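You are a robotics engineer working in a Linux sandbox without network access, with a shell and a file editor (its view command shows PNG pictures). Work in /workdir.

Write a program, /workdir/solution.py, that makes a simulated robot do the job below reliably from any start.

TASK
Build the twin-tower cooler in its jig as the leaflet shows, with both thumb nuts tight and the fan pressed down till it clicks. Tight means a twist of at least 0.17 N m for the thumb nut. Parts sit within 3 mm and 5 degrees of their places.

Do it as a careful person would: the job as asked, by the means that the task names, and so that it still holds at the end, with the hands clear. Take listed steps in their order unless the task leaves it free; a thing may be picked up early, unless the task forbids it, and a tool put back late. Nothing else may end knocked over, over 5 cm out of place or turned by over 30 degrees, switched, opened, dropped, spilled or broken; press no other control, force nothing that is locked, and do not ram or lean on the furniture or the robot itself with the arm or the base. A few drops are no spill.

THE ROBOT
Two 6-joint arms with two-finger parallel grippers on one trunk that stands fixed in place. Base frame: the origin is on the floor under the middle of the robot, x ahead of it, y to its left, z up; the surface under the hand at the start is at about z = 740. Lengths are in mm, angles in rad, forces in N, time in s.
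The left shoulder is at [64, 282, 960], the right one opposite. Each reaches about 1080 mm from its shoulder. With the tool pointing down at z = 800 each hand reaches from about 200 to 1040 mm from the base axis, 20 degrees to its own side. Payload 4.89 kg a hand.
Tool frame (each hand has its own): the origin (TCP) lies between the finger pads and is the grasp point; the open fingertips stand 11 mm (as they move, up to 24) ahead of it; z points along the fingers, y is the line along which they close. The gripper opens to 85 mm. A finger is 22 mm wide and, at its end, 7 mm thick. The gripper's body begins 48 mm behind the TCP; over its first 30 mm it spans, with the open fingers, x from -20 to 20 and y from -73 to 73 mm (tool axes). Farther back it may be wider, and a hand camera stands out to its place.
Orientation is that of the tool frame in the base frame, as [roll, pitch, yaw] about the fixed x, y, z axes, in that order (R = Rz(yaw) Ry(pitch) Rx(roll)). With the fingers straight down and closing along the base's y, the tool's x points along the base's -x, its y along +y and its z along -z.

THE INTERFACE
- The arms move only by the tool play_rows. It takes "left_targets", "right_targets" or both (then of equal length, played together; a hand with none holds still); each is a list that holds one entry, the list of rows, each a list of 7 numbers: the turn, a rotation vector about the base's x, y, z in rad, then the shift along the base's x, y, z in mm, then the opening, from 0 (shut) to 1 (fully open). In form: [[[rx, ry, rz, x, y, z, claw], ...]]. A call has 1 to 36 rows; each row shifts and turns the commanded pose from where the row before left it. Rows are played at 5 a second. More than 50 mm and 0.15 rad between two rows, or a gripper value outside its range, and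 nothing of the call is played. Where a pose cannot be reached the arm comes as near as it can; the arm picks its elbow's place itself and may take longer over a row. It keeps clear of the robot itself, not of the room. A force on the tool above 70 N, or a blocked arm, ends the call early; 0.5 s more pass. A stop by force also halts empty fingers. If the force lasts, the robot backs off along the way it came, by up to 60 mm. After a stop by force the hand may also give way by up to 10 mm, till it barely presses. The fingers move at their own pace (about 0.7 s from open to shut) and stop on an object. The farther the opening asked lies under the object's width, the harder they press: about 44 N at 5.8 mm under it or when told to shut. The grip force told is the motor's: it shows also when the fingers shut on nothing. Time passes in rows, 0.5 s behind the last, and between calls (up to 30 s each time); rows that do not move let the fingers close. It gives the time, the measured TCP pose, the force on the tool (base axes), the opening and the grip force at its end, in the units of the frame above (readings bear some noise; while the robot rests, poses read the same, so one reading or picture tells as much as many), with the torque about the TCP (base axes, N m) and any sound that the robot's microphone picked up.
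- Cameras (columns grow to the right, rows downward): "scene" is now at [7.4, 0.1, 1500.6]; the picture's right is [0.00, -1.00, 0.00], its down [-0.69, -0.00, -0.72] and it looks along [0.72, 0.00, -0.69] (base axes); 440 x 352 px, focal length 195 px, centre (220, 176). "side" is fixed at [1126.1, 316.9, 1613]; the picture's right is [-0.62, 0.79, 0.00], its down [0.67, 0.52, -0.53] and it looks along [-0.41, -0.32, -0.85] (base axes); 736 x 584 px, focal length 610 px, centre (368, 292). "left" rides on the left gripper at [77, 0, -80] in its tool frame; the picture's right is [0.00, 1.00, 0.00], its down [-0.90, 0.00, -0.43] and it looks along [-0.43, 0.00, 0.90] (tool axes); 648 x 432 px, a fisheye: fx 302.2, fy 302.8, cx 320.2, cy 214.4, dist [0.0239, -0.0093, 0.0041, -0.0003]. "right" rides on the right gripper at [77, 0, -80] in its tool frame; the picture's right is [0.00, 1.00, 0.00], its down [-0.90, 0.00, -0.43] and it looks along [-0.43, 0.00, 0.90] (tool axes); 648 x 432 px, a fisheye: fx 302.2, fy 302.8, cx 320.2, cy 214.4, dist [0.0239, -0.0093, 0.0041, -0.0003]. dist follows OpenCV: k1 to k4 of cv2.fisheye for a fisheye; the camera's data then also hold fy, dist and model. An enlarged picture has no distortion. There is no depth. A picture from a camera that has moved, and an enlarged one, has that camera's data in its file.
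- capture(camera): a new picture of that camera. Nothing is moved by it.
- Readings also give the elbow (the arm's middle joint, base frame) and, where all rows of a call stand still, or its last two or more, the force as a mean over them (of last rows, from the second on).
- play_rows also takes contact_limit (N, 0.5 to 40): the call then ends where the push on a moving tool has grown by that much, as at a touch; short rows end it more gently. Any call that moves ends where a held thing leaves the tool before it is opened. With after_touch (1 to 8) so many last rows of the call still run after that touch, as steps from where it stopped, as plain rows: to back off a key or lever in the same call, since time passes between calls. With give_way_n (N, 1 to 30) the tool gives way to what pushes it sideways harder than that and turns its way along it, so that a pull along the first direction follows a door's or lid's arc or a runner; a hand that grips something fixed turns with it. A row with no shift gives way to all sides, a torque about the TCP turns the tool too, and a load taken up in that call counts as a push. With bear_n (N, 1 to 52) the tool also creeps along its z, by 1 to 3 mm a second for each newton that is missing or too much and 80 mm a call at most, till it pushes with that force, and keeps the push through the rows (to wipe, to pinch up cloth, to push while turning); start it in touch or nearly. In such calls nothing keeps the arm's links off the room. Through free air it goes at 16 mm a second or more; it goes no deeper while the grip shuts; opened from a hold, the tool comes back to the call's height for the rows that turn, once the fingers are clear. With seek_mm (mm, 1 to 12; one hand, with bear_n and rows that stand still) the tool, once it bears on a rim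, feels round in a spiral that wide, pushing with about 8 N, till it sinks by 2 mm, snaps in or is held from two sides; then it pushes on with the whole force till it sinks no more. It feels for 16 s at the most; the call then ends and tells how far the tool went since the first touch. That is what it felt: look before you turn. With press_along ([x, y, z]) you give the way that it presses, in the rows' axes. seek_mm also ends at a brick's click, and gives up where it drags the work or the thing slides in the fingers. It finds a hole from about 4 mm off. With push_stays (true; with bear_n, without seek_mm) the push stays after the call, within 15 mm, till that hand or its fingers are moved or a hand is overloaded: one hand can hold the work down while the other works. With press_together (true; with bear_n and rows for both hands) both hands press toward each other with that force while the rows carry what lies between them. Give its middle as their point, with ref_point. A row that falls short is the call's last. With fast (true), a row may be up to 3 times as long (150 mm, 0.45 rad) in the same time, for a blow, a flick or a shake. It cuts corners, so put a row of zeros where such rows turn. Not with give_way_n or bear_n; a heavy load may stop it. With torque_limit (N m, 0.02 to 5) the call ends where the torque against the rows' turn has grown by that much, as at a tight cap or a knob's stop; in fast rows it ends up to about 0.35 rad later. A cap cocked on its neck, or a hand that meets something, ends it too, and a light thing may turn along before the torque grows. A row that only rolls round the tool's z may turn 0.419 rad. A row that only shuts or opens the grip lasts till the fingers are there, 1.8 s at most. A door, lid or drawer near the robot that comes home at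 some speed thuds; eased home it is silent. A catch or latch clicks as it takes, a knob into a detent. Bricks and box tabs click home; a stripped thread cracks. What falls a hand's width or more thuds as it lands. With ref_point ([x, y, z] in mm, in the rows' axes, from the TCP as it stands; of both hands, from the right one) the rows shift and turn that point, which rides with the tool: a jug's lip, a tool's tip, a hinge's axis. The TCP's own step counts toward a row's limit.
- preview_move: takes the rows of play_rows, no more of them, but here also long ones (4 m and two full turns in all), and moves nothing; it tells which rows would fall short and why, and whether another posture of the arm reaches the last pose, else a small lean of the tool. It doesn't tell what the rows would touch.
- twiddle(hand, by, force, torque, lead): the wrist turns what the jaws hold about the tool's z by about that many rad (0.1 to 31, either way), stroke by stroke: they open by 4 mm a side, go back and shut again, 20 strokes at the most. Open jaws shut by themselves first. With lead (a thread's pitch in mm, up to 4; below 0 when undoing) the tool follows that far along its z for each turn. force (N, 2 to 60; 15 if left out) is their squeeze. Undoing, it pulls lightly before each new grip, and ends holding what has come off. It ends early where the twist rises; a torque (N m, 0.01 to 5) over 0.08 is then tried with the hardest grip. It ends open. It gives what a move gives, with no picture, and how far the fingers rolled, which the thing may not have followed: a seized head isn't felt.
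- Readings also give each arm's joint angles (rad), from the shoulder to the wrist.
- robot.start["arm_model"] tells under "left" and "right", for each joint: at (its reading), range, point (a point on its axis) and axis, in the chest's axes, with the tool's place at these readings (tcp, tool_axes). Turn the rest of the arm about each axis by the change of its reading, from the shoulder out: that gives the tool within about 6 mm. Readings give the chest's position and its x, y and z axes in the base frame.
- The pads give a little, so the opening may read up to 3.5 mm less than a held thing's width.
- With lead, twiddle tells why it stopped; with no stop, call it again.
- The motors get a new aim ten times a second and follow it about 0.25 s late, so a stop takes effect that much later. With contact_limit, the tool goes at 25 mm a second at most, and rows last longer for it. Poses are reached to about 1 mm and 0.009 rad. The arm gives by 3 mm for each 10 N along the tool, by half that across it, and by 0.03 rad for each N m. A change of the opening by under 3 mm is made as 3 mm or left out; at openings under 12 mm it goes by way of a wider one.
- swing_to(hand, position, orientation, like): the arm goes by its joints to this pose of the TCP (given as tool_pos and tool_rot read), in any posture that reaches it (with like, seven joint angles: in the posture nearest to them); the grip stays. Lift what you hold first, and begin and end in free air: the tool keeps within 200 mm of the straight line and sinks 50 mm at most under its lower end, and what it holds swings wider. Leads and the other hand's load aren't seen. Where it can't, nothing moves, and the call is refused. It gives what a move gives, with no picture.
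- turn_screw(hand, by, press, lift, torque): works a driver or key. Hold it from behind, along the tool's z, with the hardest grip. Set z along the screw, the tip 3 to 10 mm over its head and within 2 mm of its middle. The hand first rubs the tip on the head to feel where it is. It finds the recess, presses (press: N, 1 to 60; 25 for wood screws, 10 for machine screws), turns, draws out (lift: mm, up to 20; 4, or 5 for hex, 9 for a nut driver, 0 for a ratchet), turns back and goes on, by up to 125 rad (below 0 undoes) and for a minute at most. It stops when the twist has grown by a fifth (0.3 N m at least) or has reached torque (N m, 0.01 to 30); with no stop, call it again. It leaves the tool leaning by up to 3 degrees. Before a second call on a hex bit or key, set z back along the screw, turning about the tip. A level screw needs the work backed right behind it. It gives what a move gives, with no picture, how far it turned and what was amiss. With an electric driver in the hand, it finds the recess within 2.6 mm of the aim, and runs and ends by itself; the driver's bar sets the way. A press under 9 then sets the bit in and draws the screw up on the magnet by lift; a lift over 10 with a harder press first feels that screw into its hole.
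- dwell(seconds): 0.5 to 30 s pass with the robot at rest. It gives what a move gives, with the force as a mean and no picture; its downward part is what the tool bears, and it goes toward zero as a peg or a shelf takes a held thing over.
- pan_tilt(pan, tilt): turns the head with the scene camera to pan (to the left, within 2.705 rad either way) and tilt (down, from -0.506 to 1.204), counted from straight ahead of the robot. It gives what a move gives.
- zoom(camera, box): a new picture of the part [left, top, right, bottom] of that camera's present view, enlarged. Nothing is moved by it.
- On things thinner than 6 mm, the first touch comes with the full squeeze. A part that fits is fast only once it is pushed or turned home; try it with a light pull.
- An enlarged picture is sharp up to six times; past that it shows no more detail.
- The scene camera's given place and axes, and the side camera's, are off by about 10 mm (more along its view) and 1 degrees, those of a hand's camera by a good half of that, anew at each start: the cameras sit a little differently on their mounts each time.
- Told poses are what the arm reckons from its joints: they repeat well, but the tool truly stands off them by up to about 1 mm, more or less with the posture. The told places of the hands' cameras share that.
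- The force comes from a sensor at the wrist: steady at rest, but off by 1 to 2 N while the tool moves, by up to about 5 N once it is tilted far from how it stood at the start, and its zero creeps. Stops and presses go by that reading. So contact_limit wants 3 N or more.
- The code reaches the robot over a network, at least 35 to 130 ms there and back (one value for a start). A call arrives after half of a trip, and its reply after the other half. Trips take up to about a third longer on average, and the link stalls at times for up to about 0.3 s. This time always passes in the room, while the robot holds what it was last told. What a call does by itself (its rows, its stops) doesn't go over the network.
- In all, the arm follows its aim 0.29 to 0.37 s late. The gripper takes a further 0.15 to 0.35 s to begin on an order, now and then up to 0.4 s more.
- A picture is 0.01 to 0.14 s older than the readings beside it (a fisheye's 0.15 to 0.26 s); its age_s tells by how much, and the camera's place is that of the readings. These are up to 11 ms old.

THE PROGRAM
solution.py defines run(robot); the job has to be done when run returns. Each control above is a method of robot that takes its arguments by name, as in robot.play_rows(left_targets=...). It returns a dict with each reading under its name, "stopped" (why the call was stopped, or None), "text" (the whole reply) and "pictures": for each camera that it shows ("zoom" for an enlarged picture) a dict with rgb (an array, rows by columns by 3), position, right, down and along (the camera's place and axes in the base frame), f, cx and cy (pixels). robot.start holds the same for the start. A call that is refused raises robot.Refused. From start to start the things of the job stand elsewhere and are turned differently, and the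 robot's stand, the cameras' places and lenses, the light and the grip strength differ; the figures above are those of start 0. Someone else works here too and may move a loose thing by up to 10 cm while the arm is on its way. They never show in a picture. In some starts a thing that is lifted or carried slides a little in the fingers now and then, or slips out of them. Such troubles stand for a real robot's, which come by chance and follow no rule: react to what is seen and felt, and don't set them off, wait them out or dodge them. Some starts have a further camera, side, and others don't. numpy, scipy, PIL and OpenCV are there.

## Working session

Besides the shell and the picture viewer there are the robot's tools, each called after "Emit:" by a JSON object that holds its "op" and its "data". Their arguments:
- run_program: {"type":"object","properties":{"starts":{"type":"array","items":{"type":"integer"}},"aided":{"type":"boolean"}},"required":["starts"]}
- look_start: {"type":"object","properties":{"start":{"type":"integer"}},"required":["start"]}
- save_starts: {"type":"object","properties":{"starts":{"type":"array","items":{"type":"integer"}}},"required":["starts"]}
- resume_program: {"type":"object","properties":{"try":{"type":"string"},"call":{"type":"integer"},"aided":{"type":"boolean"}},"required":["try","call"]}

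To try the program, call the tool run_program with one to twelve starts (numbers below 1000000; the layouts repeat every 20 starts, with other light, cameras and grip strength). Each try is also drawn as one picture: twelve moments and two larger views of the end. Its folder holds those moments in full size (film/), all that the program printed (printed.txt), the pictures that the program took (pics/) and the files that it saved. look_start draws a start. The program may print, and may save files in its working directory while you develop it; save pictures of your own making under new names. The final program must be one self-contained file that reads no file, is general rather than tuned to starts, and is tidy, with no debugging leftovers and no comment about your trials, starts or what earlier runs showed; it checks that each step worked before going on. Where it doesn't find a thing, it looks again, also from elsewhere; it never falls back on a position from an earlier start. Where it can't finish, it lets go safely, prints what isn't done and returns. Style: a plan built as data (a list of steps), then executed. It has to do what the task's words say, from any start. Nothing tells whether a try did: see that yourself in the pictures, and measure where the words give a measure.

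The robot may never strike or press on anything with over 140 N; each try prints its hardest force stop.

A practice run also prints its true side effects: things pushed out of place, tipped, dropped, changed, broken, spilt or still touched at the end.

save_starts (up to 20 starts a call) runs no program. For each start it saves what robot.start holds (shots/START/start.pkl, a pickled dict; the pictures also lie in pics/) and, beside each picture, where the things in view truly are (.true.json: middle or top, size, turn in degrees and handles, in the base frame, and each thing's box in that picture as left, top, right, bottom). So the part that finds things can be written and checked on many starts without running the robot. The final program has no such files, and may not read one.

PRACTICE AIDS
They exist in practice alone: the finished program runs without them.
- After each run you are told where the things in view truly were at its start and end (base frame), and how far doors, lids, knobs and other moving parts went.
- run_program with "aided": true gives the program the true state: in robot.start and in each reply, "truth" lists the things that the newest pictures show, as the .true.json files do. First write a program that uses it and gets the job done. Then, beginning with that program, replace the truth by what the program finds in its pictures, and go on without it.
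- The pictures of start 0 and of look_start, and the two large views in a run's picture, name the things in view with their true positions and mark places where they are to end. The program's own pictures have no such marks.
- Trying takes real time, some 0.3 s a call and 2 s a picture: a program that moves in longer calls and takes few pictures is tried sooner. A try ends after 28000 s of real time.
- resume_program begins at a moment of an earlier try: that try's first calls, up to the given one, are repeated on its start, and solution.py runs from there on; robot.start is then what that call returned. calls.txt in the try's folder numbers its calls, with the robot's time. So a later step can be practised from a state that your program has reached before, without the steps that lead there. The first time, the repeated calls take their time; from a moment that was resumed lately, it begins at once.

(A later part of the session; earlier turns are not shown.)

View /workdir/m.png

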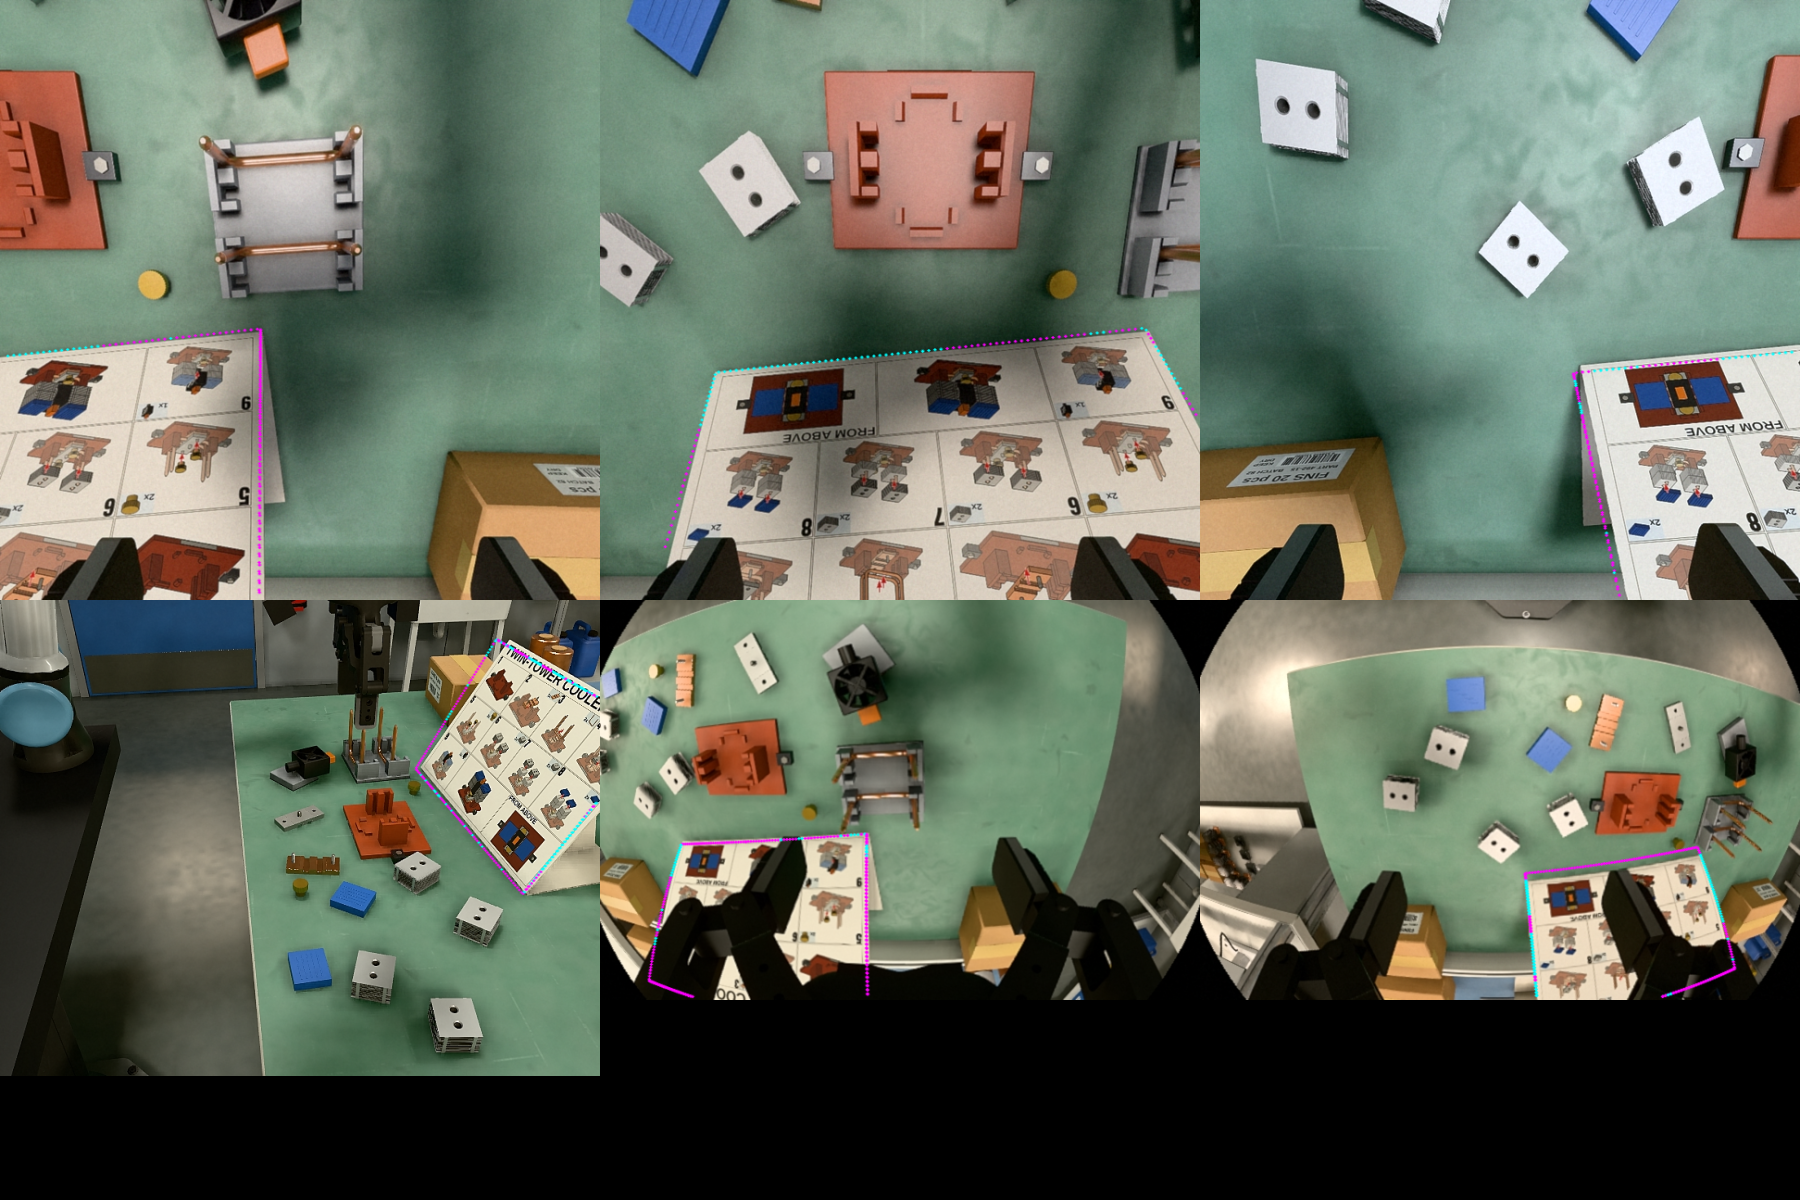

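```bash
cd /workdir && ls . src dev runs | head -100 && cat src/a_geom.py src/b_models.py
```

```text
.:
ana0.py
dev
m.png
m2.png
mont.py
pics
runs
shots
solution.py
src
start0

dev:
a1.py
cal.pkl
cal2.pkl
col.py
col2.pkl
col2.py
dbg.py
exp1.py
lf.py
lib0.py
m1.py
m2.py
m3.py
m4.py
meas.py
run1.py
run2.py
run3.py
sv.py
t1.py

runs:
002_start0
003_start6
004_start0
005_start0
006_start19
007_start19
009_start19
010_start19
011_start19
012_start19
013_start19
014_start100
014_start101
014_start102
014_start103
014_start104
014_start105
014_start106
014_start107
014_start108
014_start109

src:
a_geom.py
b_models.py
c_vision.py
e_arm.py
import functools
import itertools

import cv2
import numpy as np
from scipy.ndimage import maximum_filter
from scipy.spatial import ConvexHull
from scipy.spatial.transform import Rotation

# ---------------------------------------------------------------- poses (4 x 4, mm and rad)

TABLE = 740.0
HANDS = ('left', 'right')


def frame(pos=(0, 0, 0), rot=None):
    T = np.eye(4)
    T[:3, 3] = pos
    if rot is not None:
        T[:3, :3] = rot
    return T


def shift(x=0.0, y=0.0, z=0.0):
    return frame((x, y, z))


def turn(x=0.0, y=0.0, z=0.0):
    """The turn by a rotation vector."""
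    return frame(rot=cv2.Rodrigues(np.array([x, y, z], float))[0])


def inv(T):
    return frame(-T[:3, :3].T @ T[:3, 3], T[:3, :3].T)


def apply(T, points):
    return np.asarray(points, float) @ T[:3, :3].T + T[:3, 3]


def turn_between(A, B):
    """Rotation vector, in base axes, that takes the orientation of A to that of B."""
    return Rotation.from_matrix(B[:3, :3] @ A[:3, :3].T).as_rotvec()


def angle_between(A, B):
    return np.linalg.norm(turn_between(A, B))


def distance(A, B):
    return np.linalg.norm(A[:3, 3] - B[:3, 3])


def heading(T):
    return np.arctan2(T[1, 0], T[0, 0])


def unit(v):
    return v / np.maximum(np.linalg.norm(v, axis=-1, keepdims=True), 1e-9)


def wrap(angle):
    return (angle + np.pi) % (2 * np.pi) - np.pi


DOWN = turn(y=np.pi)


# ---------------------------------------------------------------- shapes made of convex solids

class Solid:
    """Convex hull of points, as bounding planes and edges."""

    def __init__(self, points, colour=None):
        self.points, self.colour = np.array(points, float), colour
        hull = ConvexHull(self.points)
        self.planes = np.unique(hull.equations.round(5), axis=0)
        self.low, self.high, self.middle = self.points.min(0), self.points.max(0), self.points.mean(0)
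        self.radius = np.linalg.norm(self.points - self.middle, axis=1).max()
        self.edges = []
        for i, corners in enumerate(hull.simplices):
            for k, j in enumerate(hull.neighbors[i]):
                n1, n2 = hull.equations[i, :3], hull.equations[j, :3]
                if i < j and n1 @ n2 < 0.9999:
                    self.edges.append((*self.points[np.delete(corners, k)], n1, n2))

    def depth(self, points):
        """How far points lie outside; below zero inside."""
        return (points @ self.planes[:, :3].T + self.planes[:, 3]).max(-1)

    def entry(self, starts, rays, grow):
        """Share of each ray after which it enters the solid; infinite where it misses."""
        room = grow - starts @ self.planes[:, :3].T - self.planes[:, 3]
        rate = rays @ self.planes[:, :3].T
        t = room / np.where(np.abs(rate) < 1e-9, 1e-9, rate)
        enter = np.where(rate <= -1e-9, t, 0).max(1).clip(0)
        leave = np.where(rate > -1e-9, t, 1).min(1).clip(None, 1)
        return np.where(enter < leave, enter, np.inf)


def corners(x, y, z):
    return list(itertools.product(*(np.atleast_1d(v) for v in (x, y, z))))


def box(x, y, z, colour=None):
    return Solid(corners(x, y, z), colour)


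def circle(middle, radius, axis=(0, 0, 1), sides=20):
    axis = unit(np.array(axis, float))
    u = unit(np.cross(axis, (0, 1, 0) if abs(axis[1]) < 0.9 else (1, 0, 0)))
    a = np.arange(sides)[:, None] * 2 * np.pi / sides
    return np.array(middle) + 1.006 * radius * (np.cos(a) * u + np.sin(a) * np.cross(axis, u))


def rod(x, y, profile, colour=None, sides=20):
    """Upright turned solid; the profile lists (height, radius)."""
    return Solid(np.vstack([circle((x, y, z), r, sides=sides) for z, r in profile]), colour)


def ring(middle, radius, normal=(0, 0, 1)):
    """A circle drawn on a face, such as a hole's rim."""
    points = circle(middle, radius, normal, 20 if radius < 10 else 48)
    return [line(a, b, normal) for a, b in zip(points, np.roll(points, 1, 0))]


def line(a, b, normal=(0, 0, 1)):
    return tuple(np.array(v, float) for v in (a, b, normal, normal))


def mirrored(solids, x=True, y=True):
    signs = corners([1, -1] if x else 1, [1, -1] if y else 1, 1)
    return [Solid(s.points * sign, s.colour) for s in solids for sign in signs]


class Shape:
    """A thing's solids, with sample points along those of its edges that can show in a picture."""

    def __init__(self, solids, marks=(), spacing=2.5):
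        self.solids, self.marks = solids, list(marks)
        self.points = np.vstack([s.points for s in solids])
        self.middle = (self.points.min(0) + self.points.max(0)) / 2
        self.radius = np.linalg.norm(self.points - self.middle, axis=1).max()
        rows = []
        for a, b, n1, n2 in [e for s in solids for e in s.edges] + self.marks:
            length = np.linalg.norm(b - a)
            count = int(np.ceil(length / spacing))
            crease = n1 @ n2 < 0.85 or n1 @ n2 > 0.9999
            rows += [[*(a + (b - a) * (k + 0.5) / count), *unit(b - a), *n1, *n2, crease, length / count / spacing]
                     for k in range(count)]
        rows = np.array(rows)
        at, n1, n2 = rows[:, 0:3], rows[:, 6:9], rows[:, 9:12]
        dot = (n1 * n2).sum(1, keepdims=True)
        past1, past2 = unit(n2 - dot * n1), unit(n1 - dot * n2)
        flush1 = self.inside(at + 0.3 * past1 - 0.05 * n1) & ~self.inside(at + 0.3 * past1 + 0.05 * n1)
        flush2 = self.inside(at + 0.3 * past2 - 0.05 * n2) & ~self.inside(at + 0.3 * past2 + 0.05 * n2)
        seam = (flush1 | flush2) & (dot[:, 0] < 0.9999)
        rows = rows[~seam]
        self.at, self.along, self.n1, self.n2 = np.split(rows[:, :12], 4, axis=1)
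        self.crease, self.weight = rows[:, 12] > 0, rows[:, 13]

    def depth(self, points):
        return np.min([s.depth(points) for s in self.solids], axis=0)

    def inside(self, points):
        return self.depth(points) < 0

    def entries(self, starts, rays, grow=0.0):
        """For each solid and ray, the share of the ray after which it enters."""
        out = np.full((len(self.solids), len(starts)), np.inf)
        for i, solid in enumerate(self.solids):
            near = np.linalg.norm(np.cross(solid.middle - starts, unit(rays)), axis=1) < solid.radius + 2 * abs(grow)
            if near.any():
                out[i, near] = solid.entry(starts[near], rays[near], grow)
        return out

    def hides(self, points, eye, grow):
        return np.isfinite(self.entries(points, eye - points, grow)).any(0)

    def gap(self, points, far):
        """Least distance of the points from the shape, or `far` if that is less."""
        points = points[np.linalg.norm(points - self.middle, axis=1) < self.radius + far]
        for solid in self.solids if len(points) else ():
            near = ((points > solid.low - far) & (points < solid.high + far)).all(1)
            if near.any():
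                far = min(far, solid.depth(points[near]).min())
            if far < 0:
                break
        return far


def joined(posed):
    """One shape from several, each given with its pose."""
    return Shape([Solid(apply(T, s.points), s.colour) for shape, T in posed for s in shape.solids],
                 [(*apply(T, m[:2]), *np.array(m[2:]) @ T[:3, :3].T) for shape, T in posed for m in shape.marks])


def clearance(shape, T, others, far):
    """Least gap between a posed shape and other posed shapes, or `far` if that is less."""
    for other, U in others:
        if far >= 0 and np.linalg.norm(apply(T, shape.middle) - apply(U, other.middle)) < shape.radius + other.radius + far:
            far = other.gap(apply(inv(U) @ T, shape.at), far)
            far = shape.gap(apply(inv(T) @ U, other.at), far) if far >= 0 else far
    return far


# ---------------------------------------------------------------- the things; origin under their middle

def slotted_posts(y, foot, top, colour):
    """Two facing posts, each a back wall and three teeth, that guide the legs of two pipes."""
    across = (y - 23, y + 23)
    solids = [Solid(corners((50.8, 59.1), across, (foot, top - 3)) + corners((53.1, 59.1), across, top), colour)]
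    for low, high in ((-23, -15.4), (-6.6, 6.6), (15.4, 23)):
        narrow = (y + low + 1.8 * (low > -23), y + high - 1.8 * (high < 23))
        solids.append(Solid(corners((39, 50.8), (y + low, y + high), (foot, top - 3)) + corners((39, 50.8), narrow, top), colour))
    return mirrored(solids, y=False)


def grooved_plate(floor, grooved, ridge, colour):
    """Plate of the base or the clamp, with two grooves from height `grooved` to `ridge`."""
    return [box((-18, 18), (-44, 44), (floor, grooved), colour),
            *(box((-18, 18), y, (grooved, ridge), colour) for y in ((-44, -16), (-6, 6), (16, 44)))]


def pin(foot, colour):
    return rod(0, 0, [(foot, 4), (foot + 7, 4), (foot + 10, 2.1)], colour)


def bent_tube(path, radius, colour):
    """Mitred tube along a path in the x-z plane."""
    path = np.array(path, float)
    ways = unit(np.diff(path, axis=0))
    a = np.arange(16)[:, None] * np.pi / 8
    hoops = [at + 1.01 * radius * (np.cos(a) * np.cross(u + v, (0, 1, 0)) / (1 + u @ v) + np.sin(a) * (0, 1, 0))
             for at, u, v in zip(path, [ways[0], *ways], [*ways, ways[-1]])]
    return [Solid(np.vstack(pair), colour) for pair in zip(hoops, hoops[1:])]


class Kind:
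    """A sort of thing. `pinches` lists (point, closing axis, width), `turns` how many yaws look alike."""

    def __init__(self, name, shape, pinches=(), turns=2):
        self.name, self.shape, self.pinches = name, shape, pinches
        self.alike = [turn(z=2 * np.pi * k / turns) for k in range(turns)]
        self.height = shape.points[:, 2].max()


X, Y, Z = np.eye(3)
JIG = Kind('jig', Shape([
    box((-79.8, 79.8), (-61.9, 61.9), (0, 10), 'red'), *slotted_posts(0, 10, 54, 'red'),
    *mirrored([Solid(corners((18.6, 26), (30, 42), (10, 12.8)) + corners((20.9, 26), (30, 42), 16), 'red')]),
    *mirrored([Solid(corners((-14, 14), (44.6, 52), (10, 12.8)) + corners((-14, 14), (46.9, 52), 16), 'red')], x=False),
    *mirrored([box((76.5, 100), (-9.8, 9.8), (0, 13.6))], y=False)]))
BASE = Kind('grooved base', Shape([
    *grooved_plate(0, 5.5, 10, 'copper'), *mirrored([rod(0, 33, [(10, 3), (28.2, 3), (29, 2.2)])], x=False)]),
    [((0, 0, 20), Y, 72)])
PIPE = Kind('heat pipe', Shape([
    *bent_tube([(-46, 0, 98.6), (-46, 0, 12.7), (-37.3, 0, 4), (37.3, 0, 4), (46, 0, 12.7), (46, 0, 98.6)], 4, 'copper'),
    *mirrored([rod(46, 0, [(98.6, 4), (108, 1.8)], 'copper', 16)], y=False)]),
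    [((x, 0, 82), X, 8) for x in (-46, 46)])
CLAMP = Kind('clamp block', Shape(
    [*grooved_plate(10, 3, 0, 'pale'), pin(10, 'pale')], ring((0, 33, 10), 3.4) + ring((0, -33, 10), 3.4)),
    [((0, 0, 14), Y, 8)])
NUT = Kind('thumb nut', Shape([rod(0, 0, [(0, 7.5), (12, 7.5)], 'brass'), rod(0, 0, [(12, 11.8), (22, 11.8)], 'brass', 32)]),
           [((0, 0, 17), turn(z=a)[:3, 1], 23.6) for a in np.arange(12) * np.pi / 12], 24)
PACK = Kind('fin pack', Shape(
    [box((-25, 25), (-27.6, 27.6), (0, 30), 'pale')], ring((0, 11, 30), 5.7) + ring((0, -11, 30), 5.7)),
    [((0, 0, 18), Y, 56), ((0, 0, 18), X, 50)])
COVER = Kind('tower cover', Shape([box((-25, 25), (-28, 28), (0, 14), 'blue')]), [((0, 0, 8), Y, 56), ((0, 0, 8), X, 50)])
FAN = Kind('fan', Shape(
    [box((-18.8, 18.8), (-29.7, 29.7), (24.3, 83.7), 'black'), rod(0, 0, [(0, 10), (24.3, 10)], 'black'),
     box((-6.6, 6.6), (-12.6, 12.6), (83.7, 105.6), 'orange')], ring((18.9, 0, 54), 27.7, X) + ring((-18.9, 0, 54), 27.7, -X)),
    [((0, 0, 95), Y, 26), ((0, 0, 54), Y, 60)])
HOLDER = Kind('pipe holder', Shape([
    box((-64, 64), (-58, 58), (0, 8), 'pale'), *slotted_posts(33, 8, 40, 'pale'), *slotted_posts(-33, 8, 40, 'pale')]))
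REST = Kind('fan rest', Shape([box((-36, 36), (-36, 36), (0, 16), 'pale'), pin(16, 'pale')]), turns=4)


def fingertip(width):
    """How far the fingertips stand ahead of the TCP at an opening."""
    return np.sqrt(57.15 ** 2 - (width / 2 - 5.3) ** 2) - 32.5


@functools.lru_cache(None)
def jaws(width):
    """The fingers and the palm at an opening, in the tool frame."""
    y, tip, pivot = width / 2, fingertip(width), -64 - 0.26 * width
    knuckle = corners((-13.5, 13.5), (y + 5, y + 31), tip - 45)
    finger = [box((-11, 11), (y, y + 7.5), (tip - 37.5, tip)),
              Solid(corners((-7, 7), (y + 7.5, y + 14), tip - 6) + knuckle),
              Solid(knuckle + corners((-19.5, 19.5), (y + 1, y + 14), tip - 46) + corners((-19.5, 19.5), (8, 20), -85)
                    + corners((-13.5, 13.5), 63 + 0.05 * width, (pivot - 6, pivot + 6)))]
    return Shape([*mirrored(finger, x=False), box((-20, 20), (-20, 20), (-101, -48))], spacing=4)


WRIST = Shape([box((-20, 20), (-42, 42), (-110, -80)), box((-56, -37), (-16, 16), (-120, -82)), box((38, 98), (-14, 14), (-118, -82)),
               rod(0, 0, [(-101, 38), (-190, 42)], sides=8), rod(0, 0, [(-190, 60), (-300, 60)], sides=8)], spacing=6)
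```

```bash
cd /workdir && cat src/c_vision.py src/e_arm.py dev/dbg.py dev/sv.py
```

```text
# ---------------------------------------------------------------- pictures and edge fitting

def camera_pose(picture):
    axes = np.column_stack([picture[k] for k in ('right', 'down', 'along')])
    return frame(picture['position'], Rotation.from_matrix(axes).as_matrix())


def project(lens, pose, points):
    q = apply(inv(pose), points)
    xy = q[..., :2] / np.maximum(q[..., 2:], 1e-3)
    if lens.get('model') == 'fisheye':
        r = np.maximum(np.linalg.norm(xy, axis=-1, keepdims=True), 1e-9)
        a = np.arctan(r)
        xy = xy / r * a * np.polyval([*np.array(lens['dist'])[::-1], 1], a * a)
    return xy * [lens['f'], lens.get('fy', lens['f'])] + [lens['cx'] - 0.5, lens['cy'] - 0.5]


class View:
    """A picture with its camera. `told` is the camera's pose as given, `mount` the correction found for it."""

    def __init__(self, picture, mount, blockers=()):
        self.picture, self.mount, self.blockers = picture, mount, list(blockers)
        self.told = camera_pose(picture)
        rgb = cv2.GaussianBlur(np.asarray(picture['rgb'], np.float32), (0, 0), 0.7)
        self.rgb = rgb
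        r, g, b = np.moveaxis(np.log(rgb + 25), 2, 0)
        self.features = np.dstack([(r + 2 * g + b) / 4, 1.2 * (r - g), 0.8 * (b - g)])
        self.size = np.array(rgb.shape[1::-1])

    @property
    def pose(self):
        return self.told @ self.mount

    def project(self, points):
        return project(self.picture, self.pose, points)

    def contains(self, uv, margin=3):
        return ((uv > margin) & (uv < self.size - 1 - margin)).all(-1)

    def clear(self, points, others=()):
        """Which points lie in the picture with nothing known in front of them."""
        ok = self.contains(self.project(points))
        for shape, T in [*self.blockers, *others]:
            back = inv(T)
            ok[ok] = ~shape.hides(apply(back, points[ok]), apply(back, self.pose[:3, 3]), 0.8)
        return ok


def sample(image, uv):
    uv = uv.astype(np.float32)
    return cv2.remap(image, uv[..., 0], uv[..., 1], cv2.INTER_LINEAR, borderMode=cv2.BORDER_REPLICATE)


class Edges:
    """The edges of a posed shape that one view should show, and the steps in the picture across each."""

    def __init__(self, shape, T, view, reach, others=()):
        eye = apply(inv(T), view.pose[:3, 3])
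        sight = unit(eye - shape.at)
        front1, front2 = (shape.n1 * sight).sum(1) > 0, (shape.n2 * sight).sum(1) > 0
        shown = np.where(shape.crease, front1 | front2, front1 ^ front2)
        shown[shown] = ~shape.hides(shape.at[shown], eye, -0.12)
        shown[shown] = apply(T, shape.at[shown])[:, 2] > TABLE - 3
        self.whole = shape.weight[shown].sum()
        shown[shown] = view.clear(apply(T, shape.at[shown]), others)
        self.view, self.index = view, np.flatnonzero(shown)
        self.local = shape.at[shown]
        if not len(self.local):
            return
        points = apply(T, self.local)
        self.uv = view.project(points)
        rate = np.stack([(view.project(points + 0.1 * e) - self.uv) / 0.1 for e in np.eye(3)], -1)
        along = np.einsum('nij,nj->ni', rate, shape.along[shown] @ T[:3, :3].T)
        self.across = unit(along[:, ::-1] * [1, -1])
        self.slope = np.einsum('ni,nij->nj', self.across, rate)
        self.scale = np.median(np.linalg.norm(self.slope, axis=1))
        self.weight = shape.weight[shown] * np.minimum(1, 1.3 * np.linalg.norm(along, axis=1) / self.scale)
        self.span = int(np.ceil(reach * self.scale)) + 3
        offsets = np.arange(-self.span - 1, self.span + 2)
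        grid = self.uv[:, None] + offsets[None, :, None] * self.across[:, None]
        stride = np.clip(0.5 * self.scale, 0.8, 1.5)
        profile = np.mean([sample(view.features, grid + k * stride * unit(along)[:, None]) for k in (-2, -1, 0, 1, 2)], 0)
        self.steps = np.linalg.norm(profile[:, 2:] - profile[:, :-2], axis=2)
        low, mid, high = self.steps[:, :-2], self.steps[:, 1:-1], self.steps[:, 2:]
        place = offsets[2:-2] + 0.5 * (low - high) / np.minimum(low - 2 * mid + high, -1e-6)
        strength = np.where((mid > low) & (mid >= high), mid ** 2 / (mid ** 2 + 0.1 ** 2), 0)
        best = np.argsort(-strength, 1)[:, :6]
        self.places = np.take_along_axis(place, best, 1)
        self.strengths = np.take_along_axis(strength, best, 1)

    def match(self, T, blur):
        """Miss (px) of each edge point from the steps near it, and how much that is to be trusted."""
        moved = ((self.view.project(apply(T, self.local)) - self.uv) * self.across).sum(1)
        misses = self.places - moved[:, None]
        sigma = np.hypot(blur * self.scale, 0.7)
        likely = self.strengths * np.exp(-0.5 * (misses / sigma) ** 2)
        total = likely.sum(1) + 1e-9
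        return (likely * misses).sum(1) / total, total / (total + 0.15)

    def jacobian(self, T, pivot):
        points = apply(T, self.local)
        return np.hstack([self.slope, np.cross(points - pivot, self.slope)])


def nudged(T, step, pivot):
    return shift(*(pivot + step[:3])) @ turn(*step[3:]) @ shift(*-pivot) @ T


def fit(shape, T, views, free, reach=3.0, others=(), mount_free=None):
    """Pose at which the shape's edges best meet the pictures, with the share of them that is borne out.

    The columns of `free` are the motions allowed (shift and turn in base axes), each as large as it is
    unsure. With `mount_free` the camera's correction, which the views share, is found along with it.
    """
    free = np.diag(free) if np.ndim(free) == 1 else free
    mount_free = np.zeros(6) if mount_free is None else np.asarray(mount_free)
    n = free.shape[1]
    gone = np.zeros(n + 6)
    sets = []
    for blur in (reach / 2, reach / 4, min(reach / 8, 0.3)):
        sets = [e for e in (Edges(shape, T, v, max(2.5 * blur, 1.0), others) for v in views) if len(e.local)]
        for sharpness in (1, 1, 0.8, 0.8, 0.6, 0.6):
            pivot = apply(T, shape.middle)
            lhs, rhs = np.eye(n + 6), -gone
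            for e in sets:
                miss, trust = e.match(T, blur * sharpness)
                camera = e.view.pose
                by_camera = -e.jacobian(T, camera[:3, 3]) @ np.kron(np.eye(2), camera[:3, :3])
                J = np.hstack([e.jacobian(T, pivot) @ free, by_camera * mount_free])
                w = trust * e.weight / 4
                lhs, rhs = lhs + (J.T * w) @ J, rhs + (J.T * w) @ miss
            step = np.linalg.solve(lhs, rhs)
            gone += step
            T = nudged(T, free @ step[:n], pivot)
            if mount_free.any():
                change = step[n:] * mount_free
                views[0].mount[:] = views[0].mount @ shift(*change[:3]) @ turn(*change[3:])
    seen = sum(e.weight.sum() for e in sets)
    if seen < 0.15 * sum(e.whole for e in sets) + 3:
        return T, 0.0
    return T, sum((e.match(T, 0.2)[1] * e.weight).sum() for e in sets) / seen




# ---------------------------------------------------------------- the arms

def stance(T):
    """A tool pose as six numbers: its turn away from pointing down, and its place."""
    return np.r_[turn_between(DOWN, T), T[:3, 3]]


def between(A, B, step=40.0):
    """Poses from A to B, one row apart, that never wind the wrist through a half turn."""
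    a, b = stance(A), stance(B)
    count = int(max(1, np.ceil(distance(A, B) / step), np.ceil(np.linalg.norm((b - a)[:3]) / 0.14)))
    return [shift(*s[3:]) @ turn(*s[:3]) @ DOWN for s in np.linspace(a, b, count + 1)[1:]]


def raised(T, by):
    return shift(z=by) @ T


class Arm:
    """One arm with its gripper and camera; `readings` is shared by both arms."""

    def __init__(self, robot, readings, side):
        self.robot, self.readings, self.side = robot, readings, side
        self.offset, self.mount = np.zeros(3), np.eye(4)
        self.opening = 85.0
        self.lens = robot.start['pictures'][side]
        self.eye = inv(self.pose) @ camera_pose(self.lens)

    def read(self, name):
        return np.array(self.readings[f'{self.side}_{name}'], float)

    @property
    def pose(self):
        return frame(self.read('tool_pos') - self.offset, Rotation.from_euler('xyz', self.read('tool_rot')).as_matrix())

    @property
    def width(self):
        return float(self.read('gripper_width'))

    def call(self, control, **arguments):
        reply = getattr(self.robot, control)(**arguments)
        self.readings.update(reply)
        return reply

    def row(self, spin=(0, 0, 0), way=(0, 0, 0)):
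        return [*map(float, spin), *map(float, way), float(np.clip(self.opening / 85, 0, 1))]

    def rows(self, goals, step=40.0, start=None):
        poses = [self.pose if start is None else start]
        for goal in goals:
            poses += between(poses[-1], goal, step)
        return [self.row(turn_between(A, B), (B - A)[:3, 3]) for A, B in zip(poses, poses[1:])]

    def play(self, rows, **options):
        for first in range(0, len(rows), 36):
            reply = self.call('play_rows', **{f'{self.side}_targets': [rows[first:first + 36]]}, **options)
            if reply['stopped']:
                break
        return reply

    def go(self, *goals, step=40.0):
        return self.play(self.rows(goals, step) + [self.row()] * 2)

    def feel(self, *goals, step=5.0, limit=8.0):
        """Move gently, and stop at a touch."""
        return self.play(self.rows(goals, step), contact_limit=limit)

    def grip(self, opening):
        self.opening = opening
        self.play([self.row()])
        self.play([self.row()] * 2)

    def reaches(self, *goals):
        reply = self.robot.preview_move(**{f'{self.side}_targets': [self.rows(goals, 400)[:36]]})
        return not reply.get(f'{self.side} hand would fall short')

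    def look(self, points):
        """An enlarged picture of the place where these points are."""
        uv = project(self.lens, self.pose @ self.eye @ self.mount, points)
        size = np.array(self.lens['rgb'].shape[1::-1])
        half = np.minimum(np.maximum(np.ptp(uv, axis=0).max() / 2 + 12, 54), size / 2)
        middle = np.clip((uv.min(0) + uv.max(0)) / 2, half, size - half)
        reply = self.call('zoom', camera=self.side, box=[int(v) for v in (*(middle - half), *(middle + half))])
        return View(reply['pictures']['zoom'], self.mount, [(jaws(round(self.width)), self.pose)])


import pickle, time
np.set_printoptions(precision=2,suppress=True,linewidth=170)
def overlay(shape,T,view,others=(),im=None):
    if im is None: im=np.ascontiguousarray(view.picture['rgb']).copy()
    e=Edges(shape,T,view,1,others)
    if len(e.local):
        m,t=e.match(T,0.2)
        for (u,v),tt in zip(e.uv,t):
            cv2.circle(im,(int(u*16),int(v*16)),16,(0,255,255) if tt>0.5 else (255,0,255),-1,cv2.LINE_AA,4)
    return im
NPIC=[0]
def show(tag,view,*posed):
    im=None
    for i,(s,T) in enumerate(posed): im=overlay(s,T,view,posed[:i]+posed[i+1:],im)
    NPIC[0]+=1; cv2.imwrite(f'v{NPIC[0]:03d}_{tag.replace(" ","_")}.jpg',im[:,:,::-1])
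def P6(T): return f'{T[:3,3]} {np.degrees(Rotation.from_matrix(T[:3,:3]).as_rotvec())}'
LOG=open('log.txt','a')
def log(*a): print(*a,file=LOG,flush=True)
_call=Arm.call
def call(self,control,**a):
    t=time.time(); r=_call(self,control,**a)
    opts={k:v for k,v in a.items() if not k.endswith('targets')}; n=len(a.get(self.side+'_targets',[[]])[0])
    if control!='zoom':
        log(f'  [{r.get("time_s")}] {self.side} {control} n={n} {opts} -> {stance(self.pose)[3:]} {np.degrees(stance(self.pose)[:3])} F{self.read("contact_force")} M{self.read("ft_torque")} w{self.width} g{self.read("grasp_force")} ({time.time()-t:.1f}s)',(r['stopped'] or '')[:90],{k:v for k,v in r.items() if not k.startswith(('left_','right_','chest','head','text','time_s','stopped','pictures','truth')) and 'joints allow' not in k} or '')
    return r
Arm.call=call
import glob, json, os, pickle, sys, time
exec(''.join(open(f'/workdir/src/{n}.py').read() for n in ('a_geom','b_models','c_vision')))
if os.path.exists('/workdir/src/d_search.py'): exec(open('/workdir/src/d_search.py').read())
np.set_printoptions(precision=2,suppress=True,linewidth=170)
_m=open('/workdir/dev/meas.py').read(); exec(_m[_m.index('def overlay'):_m.index('def edge_scan')])
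NAMES={'grooved base':BASE,'clamp block':CLAMP,'u-shaped heat pipe':PIPE,'fin pack':PACK,'tower cover':COVER,'thumb nut':NUT,'tower fan':FAN,'fan rest':REST,'pipe holder':HOLDER}
def truth(s):
    th={}
    for f in glob.glob(f'/workdir/shots/{s%20}/pics/*.true.json'):
        for x in json.load(open(f))['things']: th[(x['name'],tuple(x['centre']))]=x
    return list(th.values())
def survey(s):
    m={h:np.eye(4) for h in HANDS}
    D=pickle.load(open(sorted(glob.glob(f'/workdir/runs/*_start{s}/survey.pkl'))[-1],'rb'))
    V=[View(d['pic'],m[d['side']],[(jaws(85),d['pose'])]) for d in D]
    return V
```

```bash
cd /workdir && cat dev/exp1.py dev/run1.py; ls shots | tr '\n' ' '; ls start0 start0/pics
```

```text
def tool_at(point, yaw, width, bite):
    return shift(*point) @ turn(z=yaw) @ DOWN @ shift(z=bite - fingertip(width))
def aimed(arm, point, dist, yaw, tilt):
    R = turn(z=yaw) @ turn(y=tilt) @ DOWN
    cam = (R @ arm.eye)
    return shift(*(np.array(point) - dist * cam[:3, 2] - cam[:3, 3])) @ R
def calibrate(arm, jig):
    views, raw = [], []
    for dist, yaw, tilt in ((380, 0, 0.3), (270, 1.2, 0.1), (260, 0, -0.2), (270, -1.2, 0.1)):
        arm.go(aimed(arm, jig[:3, 3] + [0, 0, 20], dist, yaw, tilt))
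        views.append(arm.look(apply(jig, JIG.shape.points))); raw.append(arm.pose)
    for reach in (10, 3):
        jig, q = fit(JIG.shape, jig, views, [10, 10, 2, .003, .003, .1], reach=reach, mount_free=[5, 5, 5, .01, .01, .01])
    A = np.vstack([np.hstack([np.eye(3), -T[:3, :3]]) for T in raw] + [0.1 * np.eye(3, 6)])
    b = np.hstack([T[:3, 3] - v.told[:3, 3] for T, v in zip(raw, views)] + [np.zeros(3)])
    x = np.linalg.lstsq(A, b, rcond=None)[0]; arm.offset = x[:3]; arm.eye[:3, 3] = x[3:]
    log('cal', arm.side, P6(jig), q, 'mount', P6(arm.mount), 'offset/eye', x)
    show('cal', views[1], (JIG.shape, jig))
    return jig
def best_yaw(T, axis, prefer=0):
    a = T[:3, :3] @ axis; y = np.arctan2(-a[0], a[1])
    return min((y, wrap(y + np.pi)), key=lambda v: abs(v - prefer))
def travel(arm, goal, z=930):
    p = arm.pose; z = max(z, p[2, 3], goal[2, 3])
    arm.go(raised(p, z - p[2, 3]), raised(goal, z - goal[2, 3]), goal)
def pick(arm, kind, T, pinch, bite, others=(), slack=10):
    point, axis, width = pinch
    arm.opening = min(85, width + slack)
    def grasp(T): return tool_at(apply(T, point), 0 if kind is NUT else best_yaw(T, axis), width, bite)
    travel(arm, raised(grasp(T), 65))
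    v = arm.look(apply(T, kind.shape.points))
    T2, q = fit(kind.shape, T, [v], [5, 5, .5, 0, 0, 0 if kind is NUT else .1] if kind is not PIPE else [3,3,.3,.01,.01,.05], reach=5, others=others)
    log('pick', kind.name, P6(inv(T) @ T2), q); show('pick ' + kind.name, v, (kind.shape, T2), *others)
    G = grasp(T2)
    arm.feel(raised(G, 45), G)
    arm.grip(max(0, width - 8))
    return inv(G) @ T2
def hover(arm, kind, held, W, seat, entry):
    best = min((seat @ A for A in kind.alike), key=lambda S: angle_between(DOWN, W['jig'] @ S @ inv(held)) if kind is not NUT else abs(angle_between(turn(z=1.57)@DOWN, W['jig'] @ S @ inv(held))))
    travel(arm, raised(W['jig'] @ best @ inv(held), entry), 1000 if kind is PIPE else 930)
    asm = joined([(JIG.shape, np.eye(4))] + W['placed'])
    T = arm.pose @ held
    v = arm.look(np.vstack([apply(T, kind.shape.points), apply(W['jig'], asm.points)]))
    R = np.kron(np.eye(2), arm.pose[:3, :3])
    T2, q = fit(kind.shape, T, [v], R @ np.diag([2, 1, 1, .01, .03, 0 if kind is NUT else .03]), reach=4, others=[(asm, W['jig'])])
    J, qj = fit(asm, W['jig'], [v], [1, 1, .7, .002, .002, .01], reach=3, others=[(kind.shape, T2)])
    log('hover', kind.name, 'in hand moved', P6(inv(T) @ T2), round(q, 2), 'jig moved', P6(inv(W['jig']) @ J), round(qj, 2))
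    show('hover ' + kind.name, v, (kind.shape, T2), (asm, J))
    held = inv(arm.pose) @ T2
    return J @ best @ inv(held), best, J
def place(arm, kind, held, W, seat, entry, width, release=True):
    goal, best, J = hover(arm, kind, held, W, seat, entry)
    arm.go(raised(goal, entry + 4), raised(goal, entry))
    log('  lateral', (arm.pose - goal)[:3, 3], np.degrees(turn_between(arm.pose, goal)))
    r = arm.feel(raised(goal, -2), step=3)
    log('  placed', kind.name, 'off goal', (arm.pose - goal)[:3, 3], r['stopped'])
    if not release: return goal
    arm.grip(min(85, width + 10))
    arm.go(raised(arm.pose, 70))
    asm = joined([(JIG.shape, np.eye(4))] + W['placed'])
    v = arm.look(apply(W['jig'], np.vstack([asm.points, apply(best, kind.shape.points)])))
    J, qj = fit(asm, J, [v], [1, 1, .7, .002, .002, .01], reach=3, others=[(kind.shape, J @ best)])
    T2, q = fit(kind.shape, J @ best, [v], [2, 2, 2, .02, .02, .03], reach=4, others=[(asm, J)])
    log('  verify', P6(inv(J @ best) @ T2), round(q, 2), round(qj, 2)); show('verify ' + kind.name, v, (kind.shape, T2), (asm, J))
    W['placed'].append((kind.shape, best))
def truth_of(start, name, z=TABLE):
    return [shift(t['centre'][0], t['centre'][1], z) @ turn(z=np.radians(t['yaw'])) for t in start['truth'] if t['name'] == name]
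def run(robot):
    R = dict(robot.start); L, Rt = Arm(robot, R, 'left'), Arm(robot, R, 'right')
    log(str(robot.start['truth'])[:300])
    start = {'truth': robot.start['truth'] if isinstance(robot.start['truth'], list) else robot.start['truth']['things']}
    jig = shift(679, 150, 740) @ turn(z=-np.pi / 2)
    L.go(shift(430, 500, 1080) @ DOWN)
    calibrate(Rt, jig); Rt.go(shift(430, -450, 1080) @ DOWN)
    jig = calibrate(L, jig); z = jig[2, 3]
    W = {'jig': jig, 'placed': []}
    held = pick(L, BASE, truth_of(start, 'grooved base', z)[0], BASE.pinches[0], 7)
    place(L, BASE, held, W, shift(z=10), 16, 72)
    holder = truth_of(start, 'pipe holder', z)[0]
    for P, y in zip(truth_of(start, 'u-shaped heat pipe', z + 8), (11, -11)):
        held = pick(L, PIPE, P, PIPE.pinches[0], 12, [(HOLDER.shape, holder)])
        L.feel(raised(L.pose, 45))
        place(L, PIPE, held, W, shift(0, y, 15.5), 47, 8)
    held = pick(L, CLAMP, truth_of(start, 'clamp block', z)[0], CLAMP.pinches[0], 3)
    place(L, CLAMP, held, W, shift(z=20), 28, 8)
    held = pick(L, NUT, truth_of(start, 'thumb nut', z)[0], NUT.pinches[0], 4)
    goal = place(L, NUT, held, W, shift(0, 33, 30), 18, 24, release=False)
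    pickle.dump(dict(W=W, start=start, goal=goal, R={k: v for k, v in R.items() if k != 'pictures'}, arms={a.side: (a.offset, a.mount, a.eye, a.lens, a.opening) for a in (L, Rt)}), open('state.pkl', 'wb'))
0 1 10 11 12 13 14 15 16 17 18 19 2 20 21 22 23 24 3 36 4 40 41 5 6 7 8 9 start0:
pics

start0/pics:
000_left.json
000_left.png
000_right.json
000_right.png
000_scene.json
000_scene.png
000_side.json
000_side.png
```

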